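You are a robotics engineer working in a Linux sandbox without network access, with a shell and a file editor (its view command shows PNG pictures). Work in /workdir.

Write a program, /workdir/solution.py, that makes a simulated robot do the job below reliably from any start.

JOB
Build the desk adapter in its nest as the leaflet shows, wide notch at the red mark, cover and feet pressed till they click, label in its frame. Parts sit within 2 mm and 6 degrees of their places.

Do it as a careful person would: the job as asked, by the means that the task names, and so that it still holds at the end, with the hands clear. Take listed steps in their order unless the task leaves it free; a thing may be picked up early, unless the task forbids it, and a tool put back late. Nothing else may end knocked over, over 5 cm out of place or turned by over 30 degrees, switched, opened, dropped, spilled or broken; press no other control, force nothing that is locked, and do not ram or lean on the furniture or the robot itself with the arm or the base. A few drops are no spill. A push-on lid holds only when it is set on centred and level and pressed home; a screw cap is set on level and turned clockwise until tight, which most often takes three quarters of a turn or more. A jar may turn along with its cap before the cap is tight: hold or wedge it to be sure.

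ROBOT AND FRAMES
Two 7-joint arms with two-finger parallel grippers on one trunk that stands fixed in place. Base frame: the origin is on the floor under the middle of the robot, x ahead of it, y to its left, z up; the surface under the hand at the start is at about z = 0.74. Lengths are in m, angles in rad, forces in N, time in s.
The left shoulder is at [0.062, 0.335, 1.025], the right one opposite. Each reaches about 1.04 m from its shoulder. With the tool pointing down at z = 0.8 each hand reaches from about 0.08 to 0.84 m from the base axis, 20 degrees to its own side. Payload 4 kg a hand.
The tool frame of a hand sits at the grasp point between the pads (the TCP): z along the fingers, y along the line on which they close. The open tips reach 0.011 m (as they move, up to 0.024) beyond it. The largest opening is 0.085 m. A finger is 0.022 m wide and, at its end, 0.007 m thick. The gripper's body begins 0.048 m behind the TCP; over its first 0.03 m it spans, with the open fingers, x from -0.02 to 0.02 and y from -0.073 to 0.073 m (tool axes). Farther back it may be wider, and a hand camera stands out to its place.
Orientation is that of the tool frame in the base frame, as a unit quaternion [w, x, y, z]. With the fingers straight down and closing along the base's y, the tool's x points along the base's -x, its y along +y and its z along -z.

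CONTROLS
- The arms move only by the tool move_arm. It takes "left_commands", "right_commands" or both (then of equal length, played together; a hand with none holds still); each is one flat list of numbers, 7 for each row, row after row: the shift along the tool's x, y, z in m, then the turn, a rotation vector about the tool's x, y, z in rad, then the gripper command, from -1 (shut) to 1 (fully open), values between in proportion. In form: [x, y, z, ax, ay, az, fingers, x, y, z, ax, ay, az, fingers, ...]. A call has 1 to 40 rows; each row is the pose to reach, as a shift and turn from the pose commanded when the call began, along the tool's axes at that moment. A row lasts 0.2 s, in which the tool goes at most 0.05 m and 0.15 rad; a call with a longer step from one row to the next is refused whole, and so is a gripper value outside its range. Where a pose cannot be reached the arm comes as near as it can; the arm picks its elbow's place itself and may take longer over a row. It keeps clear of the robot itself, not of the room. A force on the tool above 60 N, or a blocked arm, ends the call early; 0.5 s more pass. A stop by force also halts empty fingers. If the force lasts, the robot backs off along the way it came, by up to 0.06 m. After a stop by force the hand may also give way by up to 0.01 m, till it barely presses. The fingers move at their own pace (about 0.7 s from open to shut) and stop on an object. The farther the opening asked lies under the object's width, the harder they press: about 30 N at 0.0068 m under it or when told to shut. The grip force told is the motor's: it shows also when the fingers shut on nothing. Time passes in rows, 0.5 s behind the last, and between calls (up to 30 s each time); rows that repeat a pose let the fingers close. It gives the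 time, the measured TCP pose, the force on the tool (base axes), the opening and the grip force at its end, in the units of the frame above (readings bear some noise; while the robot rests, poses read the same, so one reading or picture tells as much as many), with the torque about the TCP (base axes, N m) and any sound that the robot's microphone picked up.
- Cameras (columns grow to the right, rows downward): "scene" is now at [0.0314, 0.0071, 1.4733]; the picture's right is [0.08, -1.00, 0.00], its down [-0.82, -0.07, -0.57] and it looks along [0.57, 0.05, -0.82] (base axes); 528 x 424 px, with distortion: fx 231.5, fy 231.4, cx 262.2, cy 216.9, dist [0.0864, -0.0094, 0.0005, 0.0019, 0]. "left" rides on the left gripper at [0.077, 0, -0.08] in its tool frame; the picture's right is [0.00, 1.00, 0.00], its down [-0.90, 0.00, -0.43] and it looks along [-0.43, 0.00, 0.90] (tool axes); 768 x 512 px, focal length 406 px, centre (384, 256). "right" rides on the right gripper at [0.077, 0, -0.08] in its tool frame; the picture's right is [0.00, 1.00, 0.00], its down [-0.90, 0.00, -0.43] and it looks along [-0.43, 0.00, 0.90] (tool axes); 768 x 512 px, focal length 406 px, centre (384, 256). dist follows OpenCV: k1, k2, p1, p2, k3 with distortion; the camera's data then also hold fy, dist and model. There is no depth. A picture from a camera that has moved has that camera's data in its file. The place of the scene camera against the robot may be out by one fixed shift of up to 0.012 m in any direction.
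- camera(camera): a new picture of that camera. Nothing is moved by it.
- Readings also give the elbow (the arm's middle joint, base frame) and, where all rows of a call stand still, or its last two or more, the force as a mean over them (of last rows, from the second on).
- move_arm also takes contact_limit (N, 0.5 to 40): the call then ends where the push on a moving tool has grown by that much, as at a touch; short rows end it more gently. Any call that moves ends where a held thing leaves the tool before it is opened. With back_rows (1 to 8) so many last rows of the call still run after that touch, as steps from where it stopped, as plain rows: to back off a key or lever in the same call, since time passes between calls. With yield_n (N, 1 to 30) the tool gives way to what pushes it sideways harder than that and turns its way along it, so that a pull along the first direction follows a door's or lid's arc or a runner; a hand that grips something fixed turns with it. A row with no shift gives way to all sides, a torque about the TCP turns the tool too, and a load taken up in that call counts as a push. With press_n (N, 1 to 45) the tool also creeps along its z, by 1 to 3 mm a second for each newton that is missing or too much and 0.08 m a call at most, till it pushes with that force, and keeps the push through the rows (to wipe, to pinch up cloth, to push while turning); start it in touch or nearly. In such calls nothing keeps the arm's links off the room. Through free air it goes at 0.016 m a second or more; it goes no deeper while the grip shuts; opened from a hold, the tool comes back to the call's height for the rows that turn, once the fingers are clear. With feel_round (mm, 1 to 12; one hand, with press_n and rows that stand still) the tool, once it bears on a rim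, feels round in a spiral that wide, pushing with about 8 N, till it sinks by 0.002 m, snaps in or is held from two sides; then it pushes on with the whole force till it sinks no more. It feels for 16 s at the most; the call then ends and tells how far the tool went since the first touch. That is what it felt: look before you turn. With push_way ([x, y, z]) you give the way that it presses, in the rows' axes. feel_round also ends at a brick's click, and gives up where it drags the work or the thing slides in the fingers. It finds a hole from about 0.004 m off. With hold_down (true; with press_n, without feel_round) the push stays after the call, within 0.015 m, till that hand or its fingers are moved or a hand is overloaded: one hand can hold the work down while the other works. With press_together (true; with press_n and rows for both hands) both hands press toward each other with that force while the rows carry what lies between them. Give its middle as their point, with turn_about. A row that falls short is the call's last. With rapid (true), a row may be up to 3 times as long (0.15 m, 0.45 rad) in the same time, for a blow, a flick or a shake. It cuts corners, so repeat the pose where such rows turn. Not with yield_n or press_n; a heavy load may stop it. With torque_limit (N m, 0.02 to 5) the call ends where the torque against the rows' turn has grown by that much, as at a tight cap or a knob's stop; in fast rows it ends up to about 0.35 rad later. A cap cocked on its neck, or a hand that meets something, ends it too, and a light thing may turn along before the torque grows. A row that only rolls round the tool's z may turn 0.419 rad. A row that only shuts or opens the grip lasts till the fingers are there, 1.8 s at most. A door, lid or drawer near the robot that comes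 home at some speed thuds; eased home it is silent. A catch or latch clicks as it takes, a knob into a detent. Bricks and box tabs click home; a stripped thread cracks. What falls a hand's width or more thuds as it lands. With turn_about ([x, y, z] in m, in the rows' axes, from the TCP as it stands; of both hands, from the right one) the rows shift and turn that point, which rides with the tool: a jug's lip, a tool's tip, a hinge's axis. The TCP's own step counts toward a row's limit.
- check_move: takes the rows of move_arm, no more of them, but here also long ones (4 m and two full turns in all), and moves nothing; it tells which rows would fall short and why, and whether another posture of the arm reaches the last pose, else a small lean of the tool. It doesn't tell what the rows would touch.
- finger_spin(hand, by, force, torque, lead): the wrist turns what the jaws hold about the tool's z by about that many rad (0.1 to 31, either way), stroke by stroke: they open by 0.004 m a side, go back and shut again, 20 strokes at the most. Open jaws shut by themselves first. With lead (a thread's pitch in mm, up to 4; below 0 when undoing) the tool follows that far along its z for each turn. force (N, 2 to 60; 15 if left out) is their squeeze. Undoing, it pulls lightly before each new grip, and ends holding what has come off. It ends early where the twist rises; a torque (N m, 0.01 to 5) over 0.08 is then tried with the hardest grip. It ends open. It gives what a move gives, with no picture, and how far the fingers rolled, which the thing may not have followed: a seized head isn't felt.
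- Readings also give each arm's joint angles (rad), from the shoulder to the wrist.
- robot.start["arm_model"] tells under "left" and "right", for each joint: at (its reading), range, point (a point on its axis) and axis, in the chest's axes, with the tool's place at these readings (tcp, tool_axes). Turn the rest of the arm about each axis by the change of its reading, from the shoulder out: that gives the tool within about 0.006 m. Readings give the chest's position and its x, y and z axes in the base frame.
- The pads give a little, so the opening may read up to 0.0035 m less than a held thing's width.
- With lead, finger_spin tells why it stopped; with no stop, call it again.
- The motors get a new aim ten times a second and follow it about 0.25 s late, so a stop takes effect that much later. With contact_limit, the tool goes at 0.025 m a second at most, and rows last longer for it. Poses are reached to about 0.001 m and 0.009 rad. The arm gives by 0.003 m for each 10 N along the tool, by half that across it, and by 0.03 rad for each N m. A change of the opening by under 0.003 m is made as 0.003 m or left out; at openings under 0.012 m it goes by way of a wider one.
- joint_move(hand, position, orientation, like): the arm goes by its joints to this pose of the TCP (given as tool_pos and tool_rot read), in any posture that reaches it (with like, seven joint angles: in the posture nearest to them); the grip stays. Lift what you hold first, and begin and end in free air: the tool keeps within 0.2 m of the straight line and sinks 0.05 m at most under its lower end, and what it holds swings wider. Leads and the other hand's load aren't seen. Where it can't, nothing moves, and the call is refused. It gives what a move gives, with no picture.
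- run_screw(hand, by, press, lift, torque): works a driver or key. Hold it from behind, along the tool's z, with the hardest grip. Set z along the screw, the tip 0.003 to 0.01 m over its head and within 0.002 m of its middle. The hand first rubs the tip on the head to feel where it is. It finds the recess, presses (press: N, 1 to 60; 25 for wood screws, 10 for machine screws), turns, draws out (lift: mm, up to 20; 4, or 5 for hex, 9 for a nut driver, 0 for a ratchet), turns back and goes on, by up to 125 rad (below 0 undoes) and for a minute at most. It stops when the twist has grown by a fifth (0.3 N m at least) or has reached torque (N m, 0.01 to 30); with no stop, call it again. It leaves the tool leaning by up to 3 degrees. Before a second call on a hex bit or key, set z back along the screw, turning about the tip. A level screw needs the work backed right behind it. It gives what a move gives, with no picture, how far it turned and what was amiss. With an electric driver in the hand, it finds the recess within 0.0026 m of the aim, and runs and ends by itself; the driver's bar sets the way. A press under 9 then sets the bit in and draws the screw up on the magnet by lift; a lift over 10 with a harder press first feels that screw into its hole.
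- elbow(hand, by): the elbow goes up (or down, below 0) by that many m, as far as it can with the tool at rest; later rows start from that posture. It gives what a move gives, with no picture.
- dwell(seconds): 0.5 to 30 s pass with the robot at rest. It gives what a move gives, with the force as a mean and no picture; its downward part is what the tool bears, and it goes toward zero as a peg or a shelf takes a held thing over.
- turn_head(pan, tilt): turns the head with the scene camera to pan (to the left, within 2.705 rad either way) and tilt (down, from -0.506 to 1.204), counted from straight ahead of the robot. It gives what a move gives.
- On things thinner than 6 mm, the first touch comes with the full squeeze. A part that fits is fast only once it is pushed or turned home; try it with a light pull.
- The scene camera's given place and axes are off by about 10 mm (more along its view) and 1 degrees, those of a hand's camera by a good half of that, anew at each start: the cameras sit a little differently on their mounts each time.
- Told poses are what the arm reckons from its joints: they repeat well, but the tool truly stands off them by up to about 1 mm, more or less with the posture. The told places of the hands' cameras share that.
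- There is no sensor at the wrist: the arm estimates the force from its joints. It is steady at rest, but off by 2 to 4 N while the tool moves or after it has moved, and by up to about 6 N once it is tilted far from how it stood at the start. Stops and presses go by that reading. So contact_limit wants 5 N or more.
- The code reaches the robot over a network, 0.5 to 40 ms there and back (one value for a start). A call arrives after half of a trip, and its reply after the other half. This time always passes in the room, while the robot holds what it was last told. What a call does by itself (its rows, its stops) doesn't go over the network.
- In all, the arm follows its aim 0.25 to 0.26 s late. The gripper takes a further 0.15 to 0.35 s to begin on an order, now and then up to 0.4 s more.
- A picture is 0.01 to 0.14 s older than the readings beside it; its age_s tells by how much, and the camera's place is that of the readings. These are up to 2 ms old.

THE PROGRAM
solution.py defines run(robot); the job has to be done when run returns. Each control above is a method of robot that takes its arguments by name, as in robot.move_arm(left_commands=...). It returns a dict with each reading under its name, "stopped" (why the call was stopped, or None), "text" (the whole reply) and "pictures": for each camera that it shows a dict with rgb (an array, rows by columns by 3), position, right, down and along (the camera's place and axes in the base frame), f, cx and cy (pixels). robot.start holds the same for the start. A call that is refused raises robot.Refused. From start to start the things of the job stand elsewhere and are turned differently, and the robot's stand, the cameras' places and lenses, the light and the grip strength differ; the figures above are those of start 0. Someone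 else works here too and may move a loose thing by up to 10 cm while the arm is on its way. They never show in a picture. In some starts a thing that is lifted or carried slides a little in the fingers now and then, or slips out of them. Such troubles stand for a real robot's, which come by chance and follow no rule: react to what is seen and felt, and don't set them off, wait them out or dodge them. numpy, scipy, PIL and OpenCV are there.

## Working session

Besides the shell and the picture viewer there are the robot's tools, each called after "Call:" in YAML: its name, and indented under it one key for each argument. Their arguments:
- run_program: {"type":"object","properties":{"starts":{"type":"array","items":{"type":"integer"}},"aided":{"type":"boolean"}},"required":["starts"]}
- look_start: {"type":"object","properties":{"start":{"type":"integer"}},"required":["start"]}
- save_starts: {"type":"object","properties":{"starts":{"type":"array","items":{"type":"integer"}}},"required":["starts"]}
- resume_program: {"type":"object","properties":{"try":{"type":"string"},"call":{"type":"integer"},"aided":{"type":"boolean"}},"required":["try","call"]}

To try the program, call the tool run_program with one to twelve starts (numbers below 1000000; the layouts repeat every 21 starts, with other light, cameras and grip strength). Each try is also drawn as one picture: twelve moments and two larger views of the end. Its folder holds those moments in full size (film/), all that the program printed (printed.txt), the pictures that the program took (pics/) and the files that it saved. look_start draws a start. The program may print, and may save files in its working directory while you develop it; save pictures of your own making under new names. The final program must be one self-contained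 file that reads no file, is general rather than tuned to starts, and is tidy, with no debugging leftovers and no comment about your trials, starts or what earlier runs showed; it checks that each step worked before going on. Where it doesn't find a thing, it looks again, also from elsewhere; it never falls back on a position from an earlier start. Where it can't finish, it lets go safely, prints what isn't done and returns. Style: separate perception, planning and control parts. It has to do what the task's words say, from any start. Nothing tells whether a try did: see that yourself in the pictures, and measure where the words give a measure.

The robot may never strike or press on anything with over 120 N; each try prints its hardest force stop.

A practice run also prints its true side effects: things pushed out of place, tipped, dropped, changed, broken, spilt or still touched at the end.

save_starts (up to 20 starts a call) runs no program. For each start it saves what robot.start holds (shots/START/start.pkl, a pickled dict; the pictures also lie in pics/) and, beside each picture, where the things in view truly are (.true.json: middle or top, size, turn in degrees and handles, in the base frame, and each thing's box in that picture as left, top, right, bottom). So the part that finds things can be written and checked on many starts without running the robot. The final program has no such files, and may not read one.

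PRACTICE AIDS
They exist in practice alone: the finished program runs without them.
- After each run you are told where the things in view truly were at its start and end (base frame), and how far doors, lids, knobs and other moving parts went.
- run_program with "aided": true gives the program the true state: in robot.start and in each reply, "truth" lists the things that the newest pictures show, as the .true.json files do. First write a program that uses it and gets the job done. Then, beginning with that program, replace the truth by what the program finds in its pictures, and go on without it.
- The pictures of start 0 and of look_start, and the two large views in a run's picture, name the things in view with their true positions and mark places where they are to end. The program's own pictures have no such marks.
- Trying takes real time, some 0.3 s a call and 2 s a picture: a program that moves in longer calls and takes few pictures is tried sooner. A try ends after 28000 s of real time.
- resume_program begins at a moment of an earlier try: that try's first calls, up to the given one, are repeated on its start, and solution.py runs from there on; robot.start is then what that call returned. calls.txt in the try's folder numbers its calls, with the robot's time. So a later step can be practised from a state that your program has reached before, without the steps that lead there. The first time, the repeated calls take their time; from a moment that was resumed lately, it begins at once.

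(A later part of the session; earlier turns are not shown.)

```bash
cd /workdir/dev; ls; wc -l src/*
```

```text
__pycache__
_all.py
ba0.py
base.py
build.py
cal.py
col.py
data.py
hooks.py
lay.py
layouts.pk
lg.sh
lib.py
m1.py
m_fing.py
m_fit.py
m_nest.py
m_parts.py
maps.py
mont.py
nest_left.pk
nest_right.pk
ov.py
pfit.py
rect.py
scenes.png
show.py
src
t1.py
t2.py
t3.py
t4.py
t5.py
t6.py
t7.py
t_bench.py
t_find.py
t_plan.py
tab.py
tab.txt
tail.py
v.png
v2.png
v3.png
vis.py
x0.pk
x_label1.py
x_label2.py
  111 src/00_geometry.py
  114 src/10_shape.py
  217 src/11_models.py
   80 src/12_kinds.py
   39 src/13_room.py
  196 src/20_vision.py
  143 src/21_find.py
  136 src/22_bench.py
  140 src/23_close.py
   71 src/40_linkage.py
  222 src/41_grips.py
  112 src/60_arm.py
  199 src/61_hands.py
  128 src/80_job.py
 1908 total
```

```bash
cd /workdir/dev; cat src/00_geometry.py src/12_kinds.py src/13_room.py
```

```text
"""Builds the desk adapter in its nest.

Geometry and Models hold the arithmetic and the shapes of the things. Perception finds the things
in the pictures of the hand cameras, Planning chooses hands, grips and ways, Control moves the arms,
and Job goes through the leaflet, checking each step before the next.

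Poses are 4x4 matrices in the base frame. Each part's own origin is the middle of its underside,
and its own y points to the red mark once it is in its place.
"""
import itertools
import re
from dataclasses import dataclass
from functools import cached_property, lru_cache

import cv2
import numpy as np
from scipy.spatial.transform import Rotation

# ======================================================================================== Geometry

MM = 1e-3
DEG = np.pi / 180
EX, EY, EZ = np.eye(3)
QUADRANTS = ((1, 1), (-1, 1), (-1, -1), (1, -1))
norm, inv = np.linalg.norm, np.linalg.inv


def turn(vector):
    """Rotation matrix of a rotation vector."""
    return cv2.Rodrigues(np.asarray(vector, float))[0]


def turn_of(R):
    return Rotation.from_matrix(R).as_rotvec()


def swing(a, b):
    """The shortest turn from the direction a to the direction b, as a rotation vector."""
    axis = np.cross(a, b)
    return unit(axis) * np.arctan2(norm(axis), a @ b)


def frame(p=(0, 0, 0), R=None):
    T = np.eye(4)
    T[:3, 3] = p
    if R is not None:
        T[:3, :3] = R
    return T


def flat(x, y, z, yaw=0.0):
    return frame((x, y, z), turn(EZ * yaw))


def carry(T, points):
    return np.asarray(points) @ T[:3, :3].T + T[:3, 3]


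def raised(T, height):
    return frame(EZ * height) @ T


def backed(T, distance):
    """The tool pose drawn back along the fingers."""
    return T @ frame(-EZ * distance)


def step_between(A, B):
    """Shift and rotation vector that lead from A to B, in the axes of A."""
    D = inv(A) @ B
    return np.r_[D[:3, 3], turn_of(D[:3, :3])]


def stepped(A, step):
    return A @ frame(step[:3], turn(step[3:]))


def gap_between(A, B):
    step = step_between(A, B)
    return norm(step[:3]), norm(step[3:])


def blend(A, B, share):
    return stepped(A, step_between(A, B) * share)


def unit(v):
    return v / (norm(v, axis=-1, keepdims=True) + 1e-12)


def wrap(angle, period=2 * np.pi):
    return (angle + period / 2) % period - period / 2


def yaw_of(T):
    return np.arctan2(T[1, 0] - T[0, 1], T[0, 0] + T[1, 1])


def tilt_of(T):
    return np.arccos(np.clip(T[2, 2], -1, 1))


def grid(*axes):
    """All combinations of values from -half to half, for each (half, step)."""
    ranges = [np.arange(-round(half / step), round(half / step) + 1) * step for half, step in axes]
    return np.stack(np.meshgrid(*ranges, indexing='ij'), -1).reshape(-1, len(axes))


def hand_axes(heading, lean=0.0):
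    """Fingers down, the camera on the side of `heading`, the fingers leant toward that side."""
    return turn(EZ * heading) @ np.diag([1.0, -1.0, -1.0]) @ turn(EY * lean)
@dataclass(eq=False)
class Kind:
    """A kind of thing: how it looks, how it may lie and how it is held. Lengths are in m."""
    name: str
    shape: Shape
    tint: str
    face: tuple  # half sizes and height of the face that shows the tint from above
    widths: tuple = ()  # across the jaws when they close along its x and along its y; 0 where they can't
    hold: tuple = ()  # height at which it is held, and the lowest that the fingers may go when it is set in
    alike: int = 1  # in how many turns about its own z it is the same; 0 if it is round
    count: int = 1
    stand: float = 0.0  # height over the bench at which it is offered
    tumbles: tuple = ()  # other ways in which it can lie, as turns about its own x and y in degrees


def mm(*values):
    return tuple(value * MM for value in values)


ON_ANY_SIDE = ((90, 0), (-90, 0), (0, 90), (0, -90), (180, 0))
NEST = Kind('nest', nest_shape(), 'beige', mm(58, 86, 12))
FEEDER = Kind('label feeder', feeder_shape(), 'slate', mm(60, 55, 75))
SHELL = Kind('lower shell', shell_shape(), 'dark', mm(29, 62, 12), mm(58, 0), mm(11, 3))
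CHANNEL = Kind('shield channel', channel_shape(), 'amber', mm(24, 38, 4), mm(51, 0), mm(21, 16), alike=2)
BOARD = Kind('circuit board', board_shape(), 'yellow', mm(17, 15, 21), mm(34.2, 30.8), mm(13, 7))
BLOCK = Kind('output block', plug_shape('orange', 8, 5.6, -1), 'orange', mm(8, 6.7, 24), mm(16, 16.3), mm(20, 15.8),
             tumbles=ON_ANY_SIDE)
INLET = Kind('inlet', plug_shape('grey', 11.92, 9.74, 1, (-4.36, 4.36)), 'grey', mm(12, 6.7, 24), mm(24, 16.3),
             mm(20, 15.8), tumbles=ON_ANY_SIDE)
PAD = Kind('thermal pad', pad_shape(), 'blue', mm(12, 12, 3), mm(0, 24), mm(1.5, -2), alike=4, stand=0.018)
CAN = Kind('shield can', box_shape('copper', 19.25, 17.25, 23.8), 'copper', mm(19.5, 17.5, 24), mm(39, 35), mm(17, 10), alike=2,
           tumbles=((90, 0), (0, 90)))
COVER = Kind('cover', cover_shape(), 'dark', mm(29, 62, 20), mm(58, 0), mm(12, 4))
FOOT = Kind('rubber foot', foot_shape(), 'grey', mm(6, 6, 12), mm(13, 0), mm(8, 5.3), alike=0, count=4,
            tumbles=((180, 0), (90, 0), (41.6, 0)))
LABEL = Kind('label', label_shape(), 'white', mm(17, 28, 0.4), alike=2, stand=0.0752)


@dataclass(eq=False)
class Step:
    """One step of the leaflet: a part, the thing that takes it, and its place on that thing."""
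    kind: Kind
    base: Kind
    place: tuple
    entry: float  # height over its place from which it may touch something
    jaws: int = 0  # its own axis along which the jaws must close to find room
    snap: float = 0.0  # height over its place at which it rests until it is pressed
    press: float = 0.0  # force that makes it click
    wall: tuple = (0, 0, 0)  # a small shift toward the wall along which it is slid down
    guided: bool = True  # whether it goes down only where it belongs


STEPS = [Step(SHELL, NEST, mm(0, 0, 12), 10 * MM),
         Step(CHANNEL, SHELL, mm(0, 0, 3), 15 * MM),
         Step(BOARD, SHELL, mm(0, 0, 7), 20.5 * MM, jaws=1),
         Step(BLOCK, SHELL, mm(0, -51.85, 3), 15 * MM, wall=mm(0, -0.9, 0)),
         Step(INLET, SHELL, mm(0, 51.85, 3), 15 * MM, wall=mm(0, 0.9, 0)),
         Step(PAD, BOARD, mm(0, 0, 21), 2 * MM, jaws=1, guided=False),
         Step(CAN, BOARD, mm(0, 0, 1.6), 22.5 * MM, jaws=1),
         Step(COVER, SHELL, mm(0, 0, 18), 15 * MM, snap=3 * MM, press=30),
         *(Step(FOOT, COVER, mm(19.14 * sx, 49.33 * sy, 16), 4 * MM, snap=1.5 * MM, press=25) for sx, sy in QUADRANTS)]

# Ranges of lightness, redness and blueness, as logarithms against the green mat's, with grey at zero.
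TINTS = {
    'mat': ((-1.2, 0.5), (-0.55, -0.17), (-0.3, -0.03)),
    'black': ((-3.0, -0.6), (-0.3, 0.2), (-0.2, 0.2)),
    'dark': ((-3.0, -0.15), (-0.15, 0.08), (-0.03, 0.22)),
    'slate': ((-0.8, 0.1), (-0.1, 0.02), (0.02, 0.14)),
    'grey': ((-0.25, 0.65), (-0.07, 0.05), (-0.04, 0.08)),
    'white': ((0.2, 1.2), (-0.12, 0.1), (-0.12, 0.08)),
    'beige': ((0.05, 0.9), (-0.03, 0.12), (-0.2, -0.06)),
    'red': ((-1.2, 0.7), (0.17, 1.6), (-0.2, 0.2)),
    'brown': ((-1.5, 0.2), (0.1, 0.8), (-0.5, 0.0)),
    'pink': ((-0.5, 0.4), (0.22, 0.38), (0.0, 0.14)),
    'blue': ((-0.2, 0.7), (-0.6, -0.25), (0.1, 0.4)),
    'yellow': ((0.15, 1.0), (-0.08, 0.12), (-1.6, -0.45)),
    'amber': ((-0.7, 0.5), (0.2, 0.45), (-1.7, -0.6)),
    'orange': ((-0.8, 0.5), (0.48, 0.85), (-1.4, -0.4)),
    'copper': ((-1.1, 0.8), (0.17, 0.53), (-0.62, -0.24)),
}
def clearance(balls, solids, rough=False):
    """The least room between balls (x, y, z, radius) and solids (shape, pose), up to 30 mm."""
    least = 30 * MM
    for shape, T in solids:
        local = (balls[:, :3] - T[:3, 3]) @ T[:3, :3]
        room = norm(local - np.clip(local, *shape.bounds), axis=1) - balls[:, 3]
        near = room < least
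        if near.any() and len(shape.boxes) > 1 and not rough:
            local = local[near, None]
            room = norm(local - np.clip(local, shape.boxes[:, 0], shape.boxes[:, 1]), axis=2) - balls[near, 3:]
        least = min(least, room.min())
    return least


def balls_at(T, balls):
    return np.c_[carry(T, balls[:, :3]), balls[:, 3]]


@lru_cache(64)
def hand_balls(width):
    """Balls along the outline of the hand at this opening, in the tool frame."""
    w, end = width / MM / 2, tip_beyond(width) / MM + 1
    pad = [(11, end - 37), (11, end - 5.1), (9.5, end - 1.5), (5.8, end), (0, end)]
    chains = [([(x, w + depth, z) for x, z in pad], 0, 3) for depth in (0.2, 3.4, 6.8)]
    chains += [([(0, w + 11, end - 16), (5, w + 11, end - 16), (5, w + 11, end - 37)], 3, 5),
               ([(8, w + 11, end - 40), (8, w + 26, end - 59), (8, 57 + w / 7, -70 - w / 2)], 9, 8),
               ([(14, w + 7, end - 52), (14, 13, -84)], 9, 8)]
    balls = [(sx * x, sy * y, z, radius) for path, radius, spacing in chains for a, b in zip(path, path[1:])
             for x, y, z in np.linspace(a, b, int(norm(np.subtract(a, b)) / spacing) + 2) for sx, sy in QUADRANTS]
    balls += [(77, y, -92, 30) for y in (-12, 12)] + [(50, 0, z, 45) for z in (-150, -200)]
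    balls += [(0, 0, z, 50) for z in range(-120, -340, -30)]
    return np.unique(np.round(balls, 3), axis=0) * MM


@lru_cache(16)
def shape_balls(shape):
    """Points all through the box that holds a shape."""
    axes = [np.linspace(low, high, int((high - low) / (10 * MM)) + 2) for low, high in shape.bounds.T]
    return np.array(list(itertools.product(*axes, [0.0])))
```

```bash
cd /workdir/dev; cat src/60_arm.py src/61_hands.py
```

```text
# ========================================================================================= Control


class Arm:
    """One arm: the pose last commanded (`aim`), its readings, and its moves."""

    def __init__(self, robot, side):
        self.robot, self.side = robot, side
        self.linkage = Linkage(robot.start, side)
        self.offset, self.opening, self.mount, self.clicked = np.zeros(3), WIDEST, MOUNT, False
        self.read(robot.start)
        self.first_picture = self.picture(robot.start)
        self.aim = self.pose

    def calibrate(self, pictures):
        """Finds the camera's true place on the hand from the fingers in these pictures, and corrects them."""
        steps = [step_between(MOUNT, mount) for mount in map(camera_mount, pictures) if mount is not None]
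        if steps:
            self.mount = stepped(MOUNT, np.median(steps, 0))
        for picture in pictures:
            picture.pose = picture.tool @ self.mount
        return bool(steps)

    def read(self, reply):
        w, x, y, z = reply[self.side + '_tool_rot']
        point = np.array(reply[self.side + '_tool_pos']) + self.offset
        self.pose = frame(point, Rotation.from_quat([x, y, z, w]).as_matrix())
        self.width, self.force = reply[self.side + '_width'], np.array(reply[self.side + '_wrist_force'])
        joints = reply[self.side + '_joint angles']
        self.roll = (joints[4] + joints[6]) * self.linkage.sense
        self.elbow = np.array(reply[self.side + '_elbow'])
        self.stopped = reply['stopped']
        self.clicked |= bool(re.search('heard:.*(snap|click)', reply['text']))

    def picture(self, reply=None):
        """A picture from this hand. The camera's data also tell the tool's pose more finely than the readings."""
        data = (reply or self.robot.camera(camera=self.side))['pictures'][self.side]
        u, _, vt = np.linalg.svd(np.stack([data['right'], data['down'], data['along']], 1))
        tool = frame(data['position'], u @ vt) @ inv(MOUNT)
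        self.offset = self.offset + tool[:3, 3] - self.pose[:3, 3]
        self.pose = tool
        return Picture(data, tool, self.mount, self.width)

    def send(self, poses, **options):
        """One call of move_arm. Returns whether the arm came to the last pose."""
        order = float(np.clip(2 * self.opening / WIDEST - 1, -1, 1))
        rows = [float(value) for T in poses for value in (*step_between(self.aim, T), order)]
        self.read(self.robot.move_arm(**{self.side + '_commands': rows}, **options))
        distance, angle = gap_between(self.pose, poses[-1])
        there = not self.stopped and distance < 4 * MM and angle < 0.04
        self.aim = poses[-1] if there and 'press_n' not in options else self.pose
        return there

    def follow(self, way, speed=0.22, spin=0.7, **options):
        """Goes through these poses at up to `speed` m/s and `spin` rad/s, easing in and out."""
        way = [self.aim, *way]
        effort = [max(d / (0.2 * speed), a / (0.2 * spin), 1e-6) for d, a in map(gap_between, way, way[1:])]
        marks = np.r_[0, np.cumsum(effort)]
        count = int(np.ceil(marks[-1])) + 1
        while True:
            paces = np.minimum(np.minimum(np.arange(1, count + 1), np.arange(count, 0, -1) - 0.6) / 2.5, 1.0)
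            if paces.sum() >= marks[-1]:
                break
            count += 1
        places = np.interp(np.cumsum(paces) * marks[-1] / paces.sum(), marks, np.arange(len(way)))
        rows = [blend(way[k], way[k + 1], s - k) for s in places for k in [min(int(s), len(way) - 2)]]
        while rows:
            many = next((k for k, T in enumerate(rows[:40]) if gap_between(self.aim, T)[1] > 2.9), 40)
            if not self.send(rows[:many], **options):
                return False
            rows = rows[many:]
        return True

    def unfold(self, T):
        """Goes to T by the joints, ending with the elbow up. Only for free air."""
        x, y, z, w = Rotation.from_matrix(T[:3, :3]).as_quat().tolist()
        try:
            self.read(self.robot.joint_move(hand=self.side, position=T[:3, 3].tolist(), orientation=[w, x, y, z],
                                            like=self.linkage.angles(T)))
        except self.robot.Refused:
            return False
        self.aim = self.pose
        return not self.stopped

    def probe(self, way, limit=6.0, speed=0.015):
        """Goes slowly through these poses, stopping at a touch. Returns whether it got to the last untouched."""
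        rows = []
        for A, B in zip([self.aim, *way], way):
            distance, angle = gap_between(A, B)
            count = int(np.clip(np.ceil(max(distance / (0.2 * speed), angle / 0.03)), 1, 40 // len(way)))
            rows += [blend(A, B, (k + 1) / count) for k in range(count)]
        return self.send(rows, contact_limit=limit)

    @property
    def lag(self):
        """How far the tool stands off the pose commanded, as a step in its own axes."""
        return step_between(self.pose, self.aim)

    def grip(self, opening):
        self.opening = opening
        self.send([self.aim])

    def rest(self, rows=2):
        self.send([self.aim] * rows)

    def push(self, force):
        """Pushes straight down with this force for a moment."""
        self.send([self.aim] * 8, press_n=force, push_way=(-self.aim[2, :3]).tolist())

    def feel_in(self, wide, force):
        """Feels round, `wide` mm at most, for the way down, and pushes on with this force."""
        self.send([self.aim] * 2, press_n=force, feel_round=wide, push_way=(-self.aim[2, :3]).tolist())
SQUEEZE = 7 * MM  # how far under a thing's width the jaws are told to close


class Slipped(Exception):
    """The held thing has left the fingers."""


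def top_of(thing):
    return carry(thing.T, thing.kind.shape.corners)[:, 2].max()


class Hands:
    """Both arms at work: one moves while the other waits aside."""

    def __init__(self, robot, bench):
        self.arms = {side: Arm(robot, side) for side in ('left', 'right')}
        self.bench, self.planner = bench, Planner(bench, {side: arm.linkage for side, arm in self.arms.items()})
        self.last = self.arms['left']

    def travel(self, arm, T):
        """Goes to T over all that is known to stand in the way, and higher if it meets something else."""
        for _ in range(3):
            if arm.follow(self.planner.way(arm, T, arm.load)):
                return True
            arm.follow([arm.linkage.within(raised(arm.aim, 0.03))], speed=0.08)
        return False

    def park(self, arm):
        shoulder = arm.linkage.shoulder
        T = frame(shoulder + [0.32, 0.12 * np.sign(shoulder[1]), -0.03], hand_axes(0))
        if gap_between(arm.aim, T)[0] > 0.02:
            self.travel(arm, T)

    def go(self, arm, T):
        for other in self.arms.values():
            if other is not arm:
                self.park(other)
        self.last = arm
        return self.travel(arm, T)

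    def look(self, point, eyes):
        """A picture of the point from one of these eye points, by the hand that is nearer; None if none gets there."""
        arms = sorted(self.arms.values(), key=lambda arm: norm(arm.linkage.shoulder - point) - 0.08 * (arm is self.last))
        arm, T = self.planner.view(point, eyes, arms)
        if arm is None:
            return None
        arm.opening = WIDEST
        self.go(arm, T)
        return arm.picture()

    def rise(self, arm, height=HOVER, speed=0.08):
        arm.follow([arm.linkage.within(raised(arm.aim, height))], speed=speed)

    def let_go(self, arm):
        arm.load = None
        arm.grip(min(WIDEST, arm.width + 6 * MM))
        self.rise(arm)

    def come_down(self, arm, T, over):
        """Goes down to T, feeling its way from this height over it. Returns whether it got there untouched."""
        arm.follow([raised(T, over)], speed=0.08)
        if not arm.probe([stepped(T, arm.lag)], 7, 0.025):
            return False
        if gap_between(arm.pose, T)[0] > MM:
            arm.follow([stepped(T, arm.lag)])
        return True

    def pick_up(self, move):
        """Comes down over the thing with a last look, grips it and lifts it. Returns whether it has it."""
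        arm, thing, bench = self.arms[move.side], move.thing, self.bench
        arm.opening = move.opening
        self.go(arm, arm.linkage.within(raised(move.take, HOVER)))
        picture = arm.picture()
        bench.update([picture])
        seen = judge(picture, thing.kind, move.start, 5 * MM, 0.1 if thing.kind.alike else 0, bench.screens(thing))
        if thing not in bench.things or seen.score < LEAST_SCORE - 0.1 or gap_between(seen.T, move.start)[0] > 6 * MM:
            return False
        thing.T = move.start = seen.T
        if self.planner.room(move.take, move.opening, thing) < -MM:
            return False
        if not self.come_down(arm, move.take, max(0.01, top_of(thing) + 0.03 - move.take[2, 3])):
            self.rise(arm)
            return False
        arm.grip(move.width - SQUEEZE)
        if not arm.holds(move.width):
            self.let_go(arm)
            return False
        picture = arm.picture()
        pose = frame(step_between(arm.pose, move.take)[:3] * [1, 0, 1]) @ inv(move.grip)
        arm.load = Load(thing, move.width, pose, picture, bench.screens(thing))
        self.rise(arm, 0.015, 0.05)
        return True

    def rake(self, rake):
        arm = self.arms[rake.side]
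        arm.opening = rake.opening
        self.go(arm, arm.linkage.within(raised(rake.begin, HOVER)))
        if self.come_down(arm, rake.begin, 0.03):
            arm.probe([rake.end], 10, 0.025)
            pulled = (arm.pose - rake.begin)[:3, 3] * [1, 1, 0]
            arm.follow([frame(-unit(pulled) * 6 * MM) @ arm.aim], speed=0.05)
            rake.thing.T = frame(pulled - unit(pulled) * 8 * MM) @ rake.thing.T
        self.rise(arm)

    def sight_load(self, arm):
        picture = arm.picture()
        arm.load.sight(picture, self.bench.screens(arm.load.thing))
        return picture

    def lay_down(self, arm, goal):
        """Sets the held thing down on the bench."""
        self.go(arm, raised(goal @ inv(arm.load.pose), 0.03))
        self.sight_load(arm)
        T = goal @ inv(arm.load.pose)
        arm.follow([raised(T, 8 * MM)], speed=0.05)
        arm.probe([raised(stepped(T, arm.lag), -MM)], 5)
        self.let_go(arm)

    def put_aside(self, arm):
        """Gets rid of the held thing: on a bare spot of the bench if it can, else gently where it is."""
        goal = self.planner.put_aside(arm.side, arm.load)
        if goal is not None:
            self.lay_down(arm, goal)
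        else:
            arm.probe([raised(arm.aim, -0.12)], 5, 0.025)
            self.let_go(arm)

    def sight_both(self, arm, step):
        """Sees the held thing and the nest in one picture. Returns it, and the thing's place."""
        picture = self.sight_load(arm)
        if sight_nest(self.bench, picture):
            sight_base(self.bench, self.bench.the(step.base), picture)
        return picture, self.bench.place_for(step, near=arm.load.thing.T)

    def line_up(self, arm, step):
        """Steers the held thing by sight till it is over its place. Returns the tool's aim for the place itself.

        Returns None if the thing has slid so far in the fingers that they would find no room.
        """
        lags = []
        for height in (7 * MM, None):
            place = self.sight_both(arm, step)[1]
            T = place @ inv(arm.load.pose)
            if not self.planner.can_reach(arm.side, raised(T, MM), arm.load.width, arm.load.thing):
                return None
            lags.append(arm.lag)
            aim = stepped(T, np.mean(lags, 0))
            if height:
                arm.follow([raised(aim, step.entry + height)], speed=0.03)
        return aim

    def lower_in(self, arm, step, aim):
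        """Lowers the held thing; where it catches, lifts it a little and tries beside. Returns whether it is down."""
        load, wall = arm.load, self.bench.the(step.base).T[:3, :3] @ step.wall
        course = [(step.entry + 2 * MM, -wall), (step.entry - MM, -wall), (step.entry / 2, wall), (-2 * MM, 0 * wall)]
        height, ahead = np.inf, unit(aim[:3, 0] * [1, 1, 0])
        for dither in np.array([0, 0.6, -1.2, 1.8, -2.4, 0]) * MM:
            arm.probe([frame(shift + EZ * z) @ aim for z, shift in course if z < height], 7, 0.01)
            picture, place = self.sight_both(arm, step)
            height = proud(step.kind.shape, load.thing.T, place)
            down = arm.clicked or height < step.snap + 2.2 * MM
            if down and not step.guided:
                load.rests_at(picture, place[2, 3])
            sideways = np.array([np.interp(-height, [-z for z, _ in course], column) for column in np.transpose([s for _, s in course])])
            miss = ((load.thing.T - place)[:3, 3] - sideways) * [1, 1, 0]
            if down and (step.guided or norm(miss) < 0.7 * MM):
                return True
            aim = frame(ahead * dither * step.guided - miss) @ aim
            arm.follow([raised(arm.aim, 3 * MM), frame(sideways + EZ * (height + 4 * MM)) @ aim], speed=0.03)
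            height += 3 * MM
        arm.probe([raised(aim, -2 * MM)], 7, 0.01)
        if step.guided:
            arm.feel_in(2.5, 12)
        place = self.sight_both(arm, step)[1]
        return arm.clicked or proud(step.kind.shape, load.thing.T, place) < step.snap + 2.2 * MM

    def set_in(self, arm, step, goal):
        """Sets the held thing in its place and lets go. Returns False, still holding it, if it won't go down."""
        self.go(arm, raised(goal @ inv(arm.load.pose), step.entry + 0.015))
        arm.clicked = False
        aim = self.line_up(arm, step)
        if aim is None or not self.lower_in(arm, step, aim):
            self.rise(arm, step.entry + 0.01, 0.03)
            return False
        if step.press:
            arm.push(step.press)
        self.let_go(arm)
        return True

    def press(self, arm, point, force):
        """Presses down on a point with the shut finger tips."""
        R = arm.aim[:3, :3]
        corner = 5.8 * MM * np.clip(-R[2, 0] / 0.05, -1, 1) * R[:, 0] + (tip_beyond(0) + MM - 5.1 * MM) * R[:, 2] - 5.1 * MM * EZ
        T = frame(point - corner, R)
        arm.grip(0.0)
        arm.follow([raised(T, 0.02), raised(T, 7 * MM)], speed=0.08)
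        arm.probe([raised(stepped(T, arm.lag), -6 * MM)], 6, 0.01)
        arm.push(force)
        self.rise(arm)
```

```bash
cd /workdir/dev; cat src/80_job.py src/22_bench.py
```

```text
# ============================================================================================= Job

SURVEYS = (((0.72, 0.30), (0.48, 0.28), (0.60, 0.06), (0.72, -0.18), (0.48, -0.14)),
           ((0.80, 0.42), (0.60, 0.40), (0.40, 0.10), (0.78, 0.10), (0.60, -0.32), (0.40, -0.28)))
ALL_ROUND = np.arange(12) * 30 * DEG


class GaveUp(Exception):
    pass


class Job:
    def __init__(self, robot):
        self.bench = Bench()
        self.hands = Hands(robot, self.bench)
        self.surveys = 0

    def survey(self):
        """Looks the whole bench over, from other places than the last time."""
        pictures = {arm: [] if self.surveys else [arm.first_picture] for arm in self.hands.arms.values()}
        for x, y in SURVEYS[self.surveys % 2]:
            arm = self.hands.arms['left' if y > 0.05 else 'right']
            arm.opening = WIDEST
            self.hands.go(arm, arm.linkage.within(frame((x - 0.036, y, self.bench.level + 0.27), hand_axes(0, 25 * DEG))))
            pictures[arm].append(self.hands.picture(arm))
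        if not self.surveys:
            for arm, own in pictures.items():
                arm.calibrate(own)
        pictures = sum(pictures.values(), [])
        self.bench.map_out(pictures)
        if self.surveys:
            self.bench.seek(pictures, tumbled=True)
        self.surveys += 1

    def look_from(self, point, slant, headings=ALL_ROUND, earlier=()):
        """A near picture of the point, from another side than the earlier ones; None if no hand gets there."""
        for tilt, distance in ((slant, 0.17), (slant / 2, 0.2), (slant + 0.2, 0.25)):
            eyes = [point + distance * (turn(EZ * heading) @ turn(EY * tilt) @ EZ) for heading in headings]
            eyes = [eye for eye in eyes if all(unit((eye - point)[:2]) @ unit((p.eye - point)[:2]) < 0.4 for p in earlier)]
            picture = self.hands.look(point, eyes)
            if picture:
                return picture
        return None

    def orient_cover(self, cover):
        """Finds the cover's wide notch by looking at its ends."""
        evidence = 0.0
        for end, aside in ((1, 0), (-1, 0), (1, 0.5), (-1, 0.5)):
            heading = yaw_of(cover.T) + end * np.pi / 2 + aside
            picture = self.look_from(carry(cover.T, EY * end * 0.055), 42 * DEG, heading + grid((0.3, 0.3))[:, 0])
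            if picture:
                evidence += notch_evidence(picture, judge(picture, COVER, cover.T, 4 * MM, 0).T)
            if end < 0 and abs(evidence) > 0.8:
                break
        cover.T, cover.margin = cover.T @ flat(0, 0, 0, np.pi * (evidence < 0)), abs(evidence)

    def look_close(self, thing):
        """Makes sure of a thing from near by. Returns whether it is there."""
        pictures, slant = [], (40 if thing.kind is FOOT or thing.fallen else 18) * DEG
        while len(pictures) < 3 and (picture := self.look_from(thing.middle, slant, earlier=pictures)):
            pictures.append(picture)
            seen = examine(self.bench, thing, pictures)
            thing.T, thing.score, thing.margin = seen.T, seen.score, seen.margin
            if seen.score < LEAST_SCORE - 0.1 or seen.score > LEAST_SCORE and (seen.margin > 0.05 or thing.kind is COVER):
                break
        if thing.score < LEAST_SCORE:
            self.bench.things.remove(thing)
            self.bench.mistaken.append(thing)
        elif thing.kind is COVER:
            self.orient_cover(thing)
        return thing.score >= LEAST_SCORE

    def locate(self, kind):
        for _ in range(5):
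            if not self.bench.loose(kind):
                self.survey()
            for thing in sorted(self.bench.loose(kind), key=lambda thing: -thing.score):
                if self.look_close(thing):
                    return thing
        raise GaveUp(f'the {kind.name} was not found')

    def check(self, thing, step):
        """Looks whether the part sits in its place; if in doubt, from other sides too."""
        arm, pictures, good = self.hands.last, [], False
        arm.grip(WIDEST)
        picture = self.hands.picture(arm)
        while picture:
            sight_nest(self.bench, picture, pictures)
            pictures.append(picture)
            good, fit = inspect(self.bench, thing, step, pictures)
            thing.T, thing.score = fit.T, fit.match
            picture = not good and len(pictures) < 3 and self.look_from(thing.middle, 30 * DEG, earlier=pictures)
        return good

    def fit_in(self, move, step):
        """Sets the held part in its place. Returns whether it sits there, and has clicked if it should."""
        arm, thing = self.hands.arms[move.side], move.thing
        self.hands.set_in(move, step)
        good = self.check(thing, step)
        if step.press and not arm.clicked:
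            place = self.bench.place_for(step, near=thing.T)
            self.hands.press(arm, carry(place, EZ * thing.kind.shape.bounds[1, 2]), step.press)
            good = self.check(thing, step)
        return good

    def do(self, step):
        for _ in range(8):
            thing = self.locate(step.kind)
            move = self.hands.planner.next_move(thing, step)
            if move is None:
                raise GaveUp(f'the {step.kind.name} is out of reach')
            if not self.hands.pick_up(move):
                continue
            if not move.final:
                self.hands.lay_down(move)
            elif self.fit_in(move, step):
                thing.built = True
                return
        raise GaveUp(f'the {step.kind.name} would not go in')

    def run(self):
        self.survey()
        for step in STEPS:
            self.do(step)


def run(robot):
    Job(robot).run()
LEAST_SCORE = 0.55
LEAFLET_LEAN = 30 * DEG
BIG_THINGS_FIRST = ((NEST,), (FEEDER,), (SHELL, COVER), (CHANNEL, BOARD), (PAD,), (CAN,), (INLET, BLOCK, FOOT))


def seen_from_above(pictures, tints, cells):
    """For each cell, how well any picture shows one of these tints there."""
    return np.max([p.look_up(p.likeness(tint), cells) for p in pictures for tint in tints], 0)


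def find_leaflet(pictures, level):
    """The leaflet as solids: it stands where the longest white edge meets the mat."""
    cells = bench_cells(2 * MM, level + 4 * MM)
    mat, white = (seen_from_above(pictures, tints, cells) > 0.5 for tints in (['mat'], ['white', 'beige']))
    edge = cells[2:-3][mat[:-5] & white[5:]]
    best = np.zeros((0, 3)), None
    for yaw in grid((0.4, 0.01))[:, 0] if len(edge) else ():
        local = edge @ turn(EZ * yaw)
        counts, bins = np.histogram(local[:, 0], np.arange(0, 1.2, 4 * MM))
        line = local[abs(local[:, 0] - bins[counts.argmax()] - 2 * MM) < 5 * MM]
        best = max(best, (line, yaw), key=lambda pair: len(pair[0]))
    line, yaw = best
    if len(line) < 200:
        return []
    left, right = np.percentile(line[:, 1], [2, 98])
    T, half = flat(0, 0, level, yaw) @ frame((line[:, 0].mean(), (left + right) / 2, 0)), (right - left) / 2 / MM + 15
    return [(box_shape('white', 5, half, 320), T @ frame(R=turn(EY * LEAFLET_LEAN))),
            (box_shape('white', 100, half, 12), T @ frame(EX * 0.1))]


def find_trays(pictures, level):
    """The pink holders as solids. One that is larger than the pad's is taken to carry tall parts."""
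    cells = bench_cells(2 * MM, level + 6 * MM)
    pink = np.uint8(seen_from_above(pictures, ['pink'], cells) > 0.5)
    trays = []
    for outline in cv2.findContours(pink, cv2.RETR_EXTERNAL, cv2.CHAIN_APPROX_SIMPLE)[0]:
        if cv2.contourArea(outline) > 600:
            (x, y), size, angle = cv2.minAreaRect(np.float32(cells[outline[:, 0, 1], outline[:, 0, 0], :2]))
            shape = box_shape('pink', *(np.array(size) / 2 / MM + 2), 45 if max(size) > 0.16 else 11)
            trays.append((shape, flat(x, y, level, angle * DEG)))
    return trays


class Bench:
    """What stands where, as last seen."""

    def __init__(self):
        self.level, self.things, self.fixtures, self.mistaken = 0.74, [], [], []
        self.cells = bench_cells(5 * MM, self.level)
        self.bare = np.zeros(self.cells.shape[:2])

    def loose(self, kind):
        return [thing for thing in self.things if thing.kind is kind and not thing.built]

    def the(self, kind):
        return next((thing for thing in self.things if thing.kind is kind), None)

    def missing(self, kind):
        return kind.count - sum(thing.kind is kind for thing in self.things)

    def solids(self, *but):
        return [(thing.kind.shape, thing.T) for thing in self.things if thing not in but] + self.fixtures

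    def screens(self, *but):
        """The things as they may hide others."""
        return [(thing.kind.shape, thing.T, 0.5 * MM) for thing in self.things if thing not in but]

    def carries(self, thing):
        """Whether the thing lies on the bench itself."""
        return carry(thing.T, solid_points(thing.kind))[:, 2].min() < self.level + 4 * MM

    def clearest(self, eyes, thing):
        """Of these eye points, those from which the least of the thing is hidden."""
        points = carry(thing.T, thing.kind.shape.corners)
        hidden = [np.any([shape.hides(carry(inv(T), points), carry(inv(T), eye)) for shape, T in self.solids(thing)], 0).sum()
                  for eye in eyes]
        return [eye for eye, count in zip(eyes, hidden) if count <= min(hidden) + 1]

    def place_for(self, step, near=None):
        """Where the part of this step belongs; of its equal poses there, the one nearest to a given pose."""
        place = self.the(step.base).T @ frame(step.place)
        if near is None:
            return place
        twist = yaw_of(inv(place) @ near)
        return place @ flat(0, 0, 0, twist - wrap(twist, 2 * np.pi / step.kind.alike) if step.kind.alike else twist)

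    def is_free(self, thing):
        """Whether the thing stands apart from all that is known, and from what was mistaken for it before."""
        point = np.r_[thing.middle, min(thing.kind.face[:2]) / 2][None]
        refuted = any(t.kind is thing.kind and norm(t.middle - thing.middle) < 0.012 for t in self.mistaken)
        return not refuted and clearance(point, self.solids(), rough=True) > 0

    def check(self, thing, pictures):
        """The thing as fitted anew in the nearest picture that shows it, scored by all that do; None if none does."""
        others, points = self.screens(thing), carry(thing.T, thing.kind.shape.corners)
        showing = [p for p in pictures if p.in_sight(points, [(p.fingers, p.tool, MM), *others]).mean() > 0.7]
        showing.sort(key=lambda p: norm(p.eye - thing.middle))
        seen = [judge(p, thing.kind, thing.T, 4 * MM, 0, others) for p in showing[:3]]
        if not seen:
            return None
        score = np.mean([each.score for each in seen])
        return Thing(thing.kind, next(each.T for each in seen if each.score >= score - 0.1), score, thing.margin)

    def forget_moved(self, pictures):
        """Drops the loose things that these pictures don't show in their places."""
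        for thing in [t for t in self.things if not t.built and t.kind is not NEST]:
            seen = self.check(thing, pictures)
            if seen and seen.score < LEAST_SCORE - 0.12:
                self.things.remove(thing)
            elif seen and gap_between(seen.T, thing.T)[0] > 2 * MM:
                thing.T = seen.T

    def seek(self, pictures, tumbled=False):
        """Adds the missing things that these pictures show."""
        for kinds in BIG_THINGS_FIRST:
            found = []
            for kind in filter(self.missing, kinds):
                ways = [(0, 0), *(kind.tumbles if tumbled else ())]
                for level in {kind.stand, 0.0} if tumbled else {kind.stand}:
                    found += best_of([thing for p in pictures for thing in
                                      find(p, kind, self.level + level, ways, 2 + kind.count, self.screens(), not level)
                                      if thing.score > LEAST_SCORE - 0.1 and self.is_free(thing)])
            for thing in sorted(filter(None, (self.check(thing, pictures) for thing in found)), key=lambda t: -t.score):
                if thing.score > LEAST_SCORE and self.missing(thing.kind) and self.is_free(thing):
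                    thing.fallen = tumbled
                    self.things.append(thing)

    def update(self, pictures):
        self.forget_moved(pictures)
        self.seek(pictures)

    def map_out(self, pictures):
        """Takes in pictures that cover the bench."""
        self.fixtures = find_leaflet(pictures, self.level) + find_trays(pictures, self.level)
        self.bare = seen_from_above(pictures, ['mat'], self.cells)
        self.update(pictures)
```

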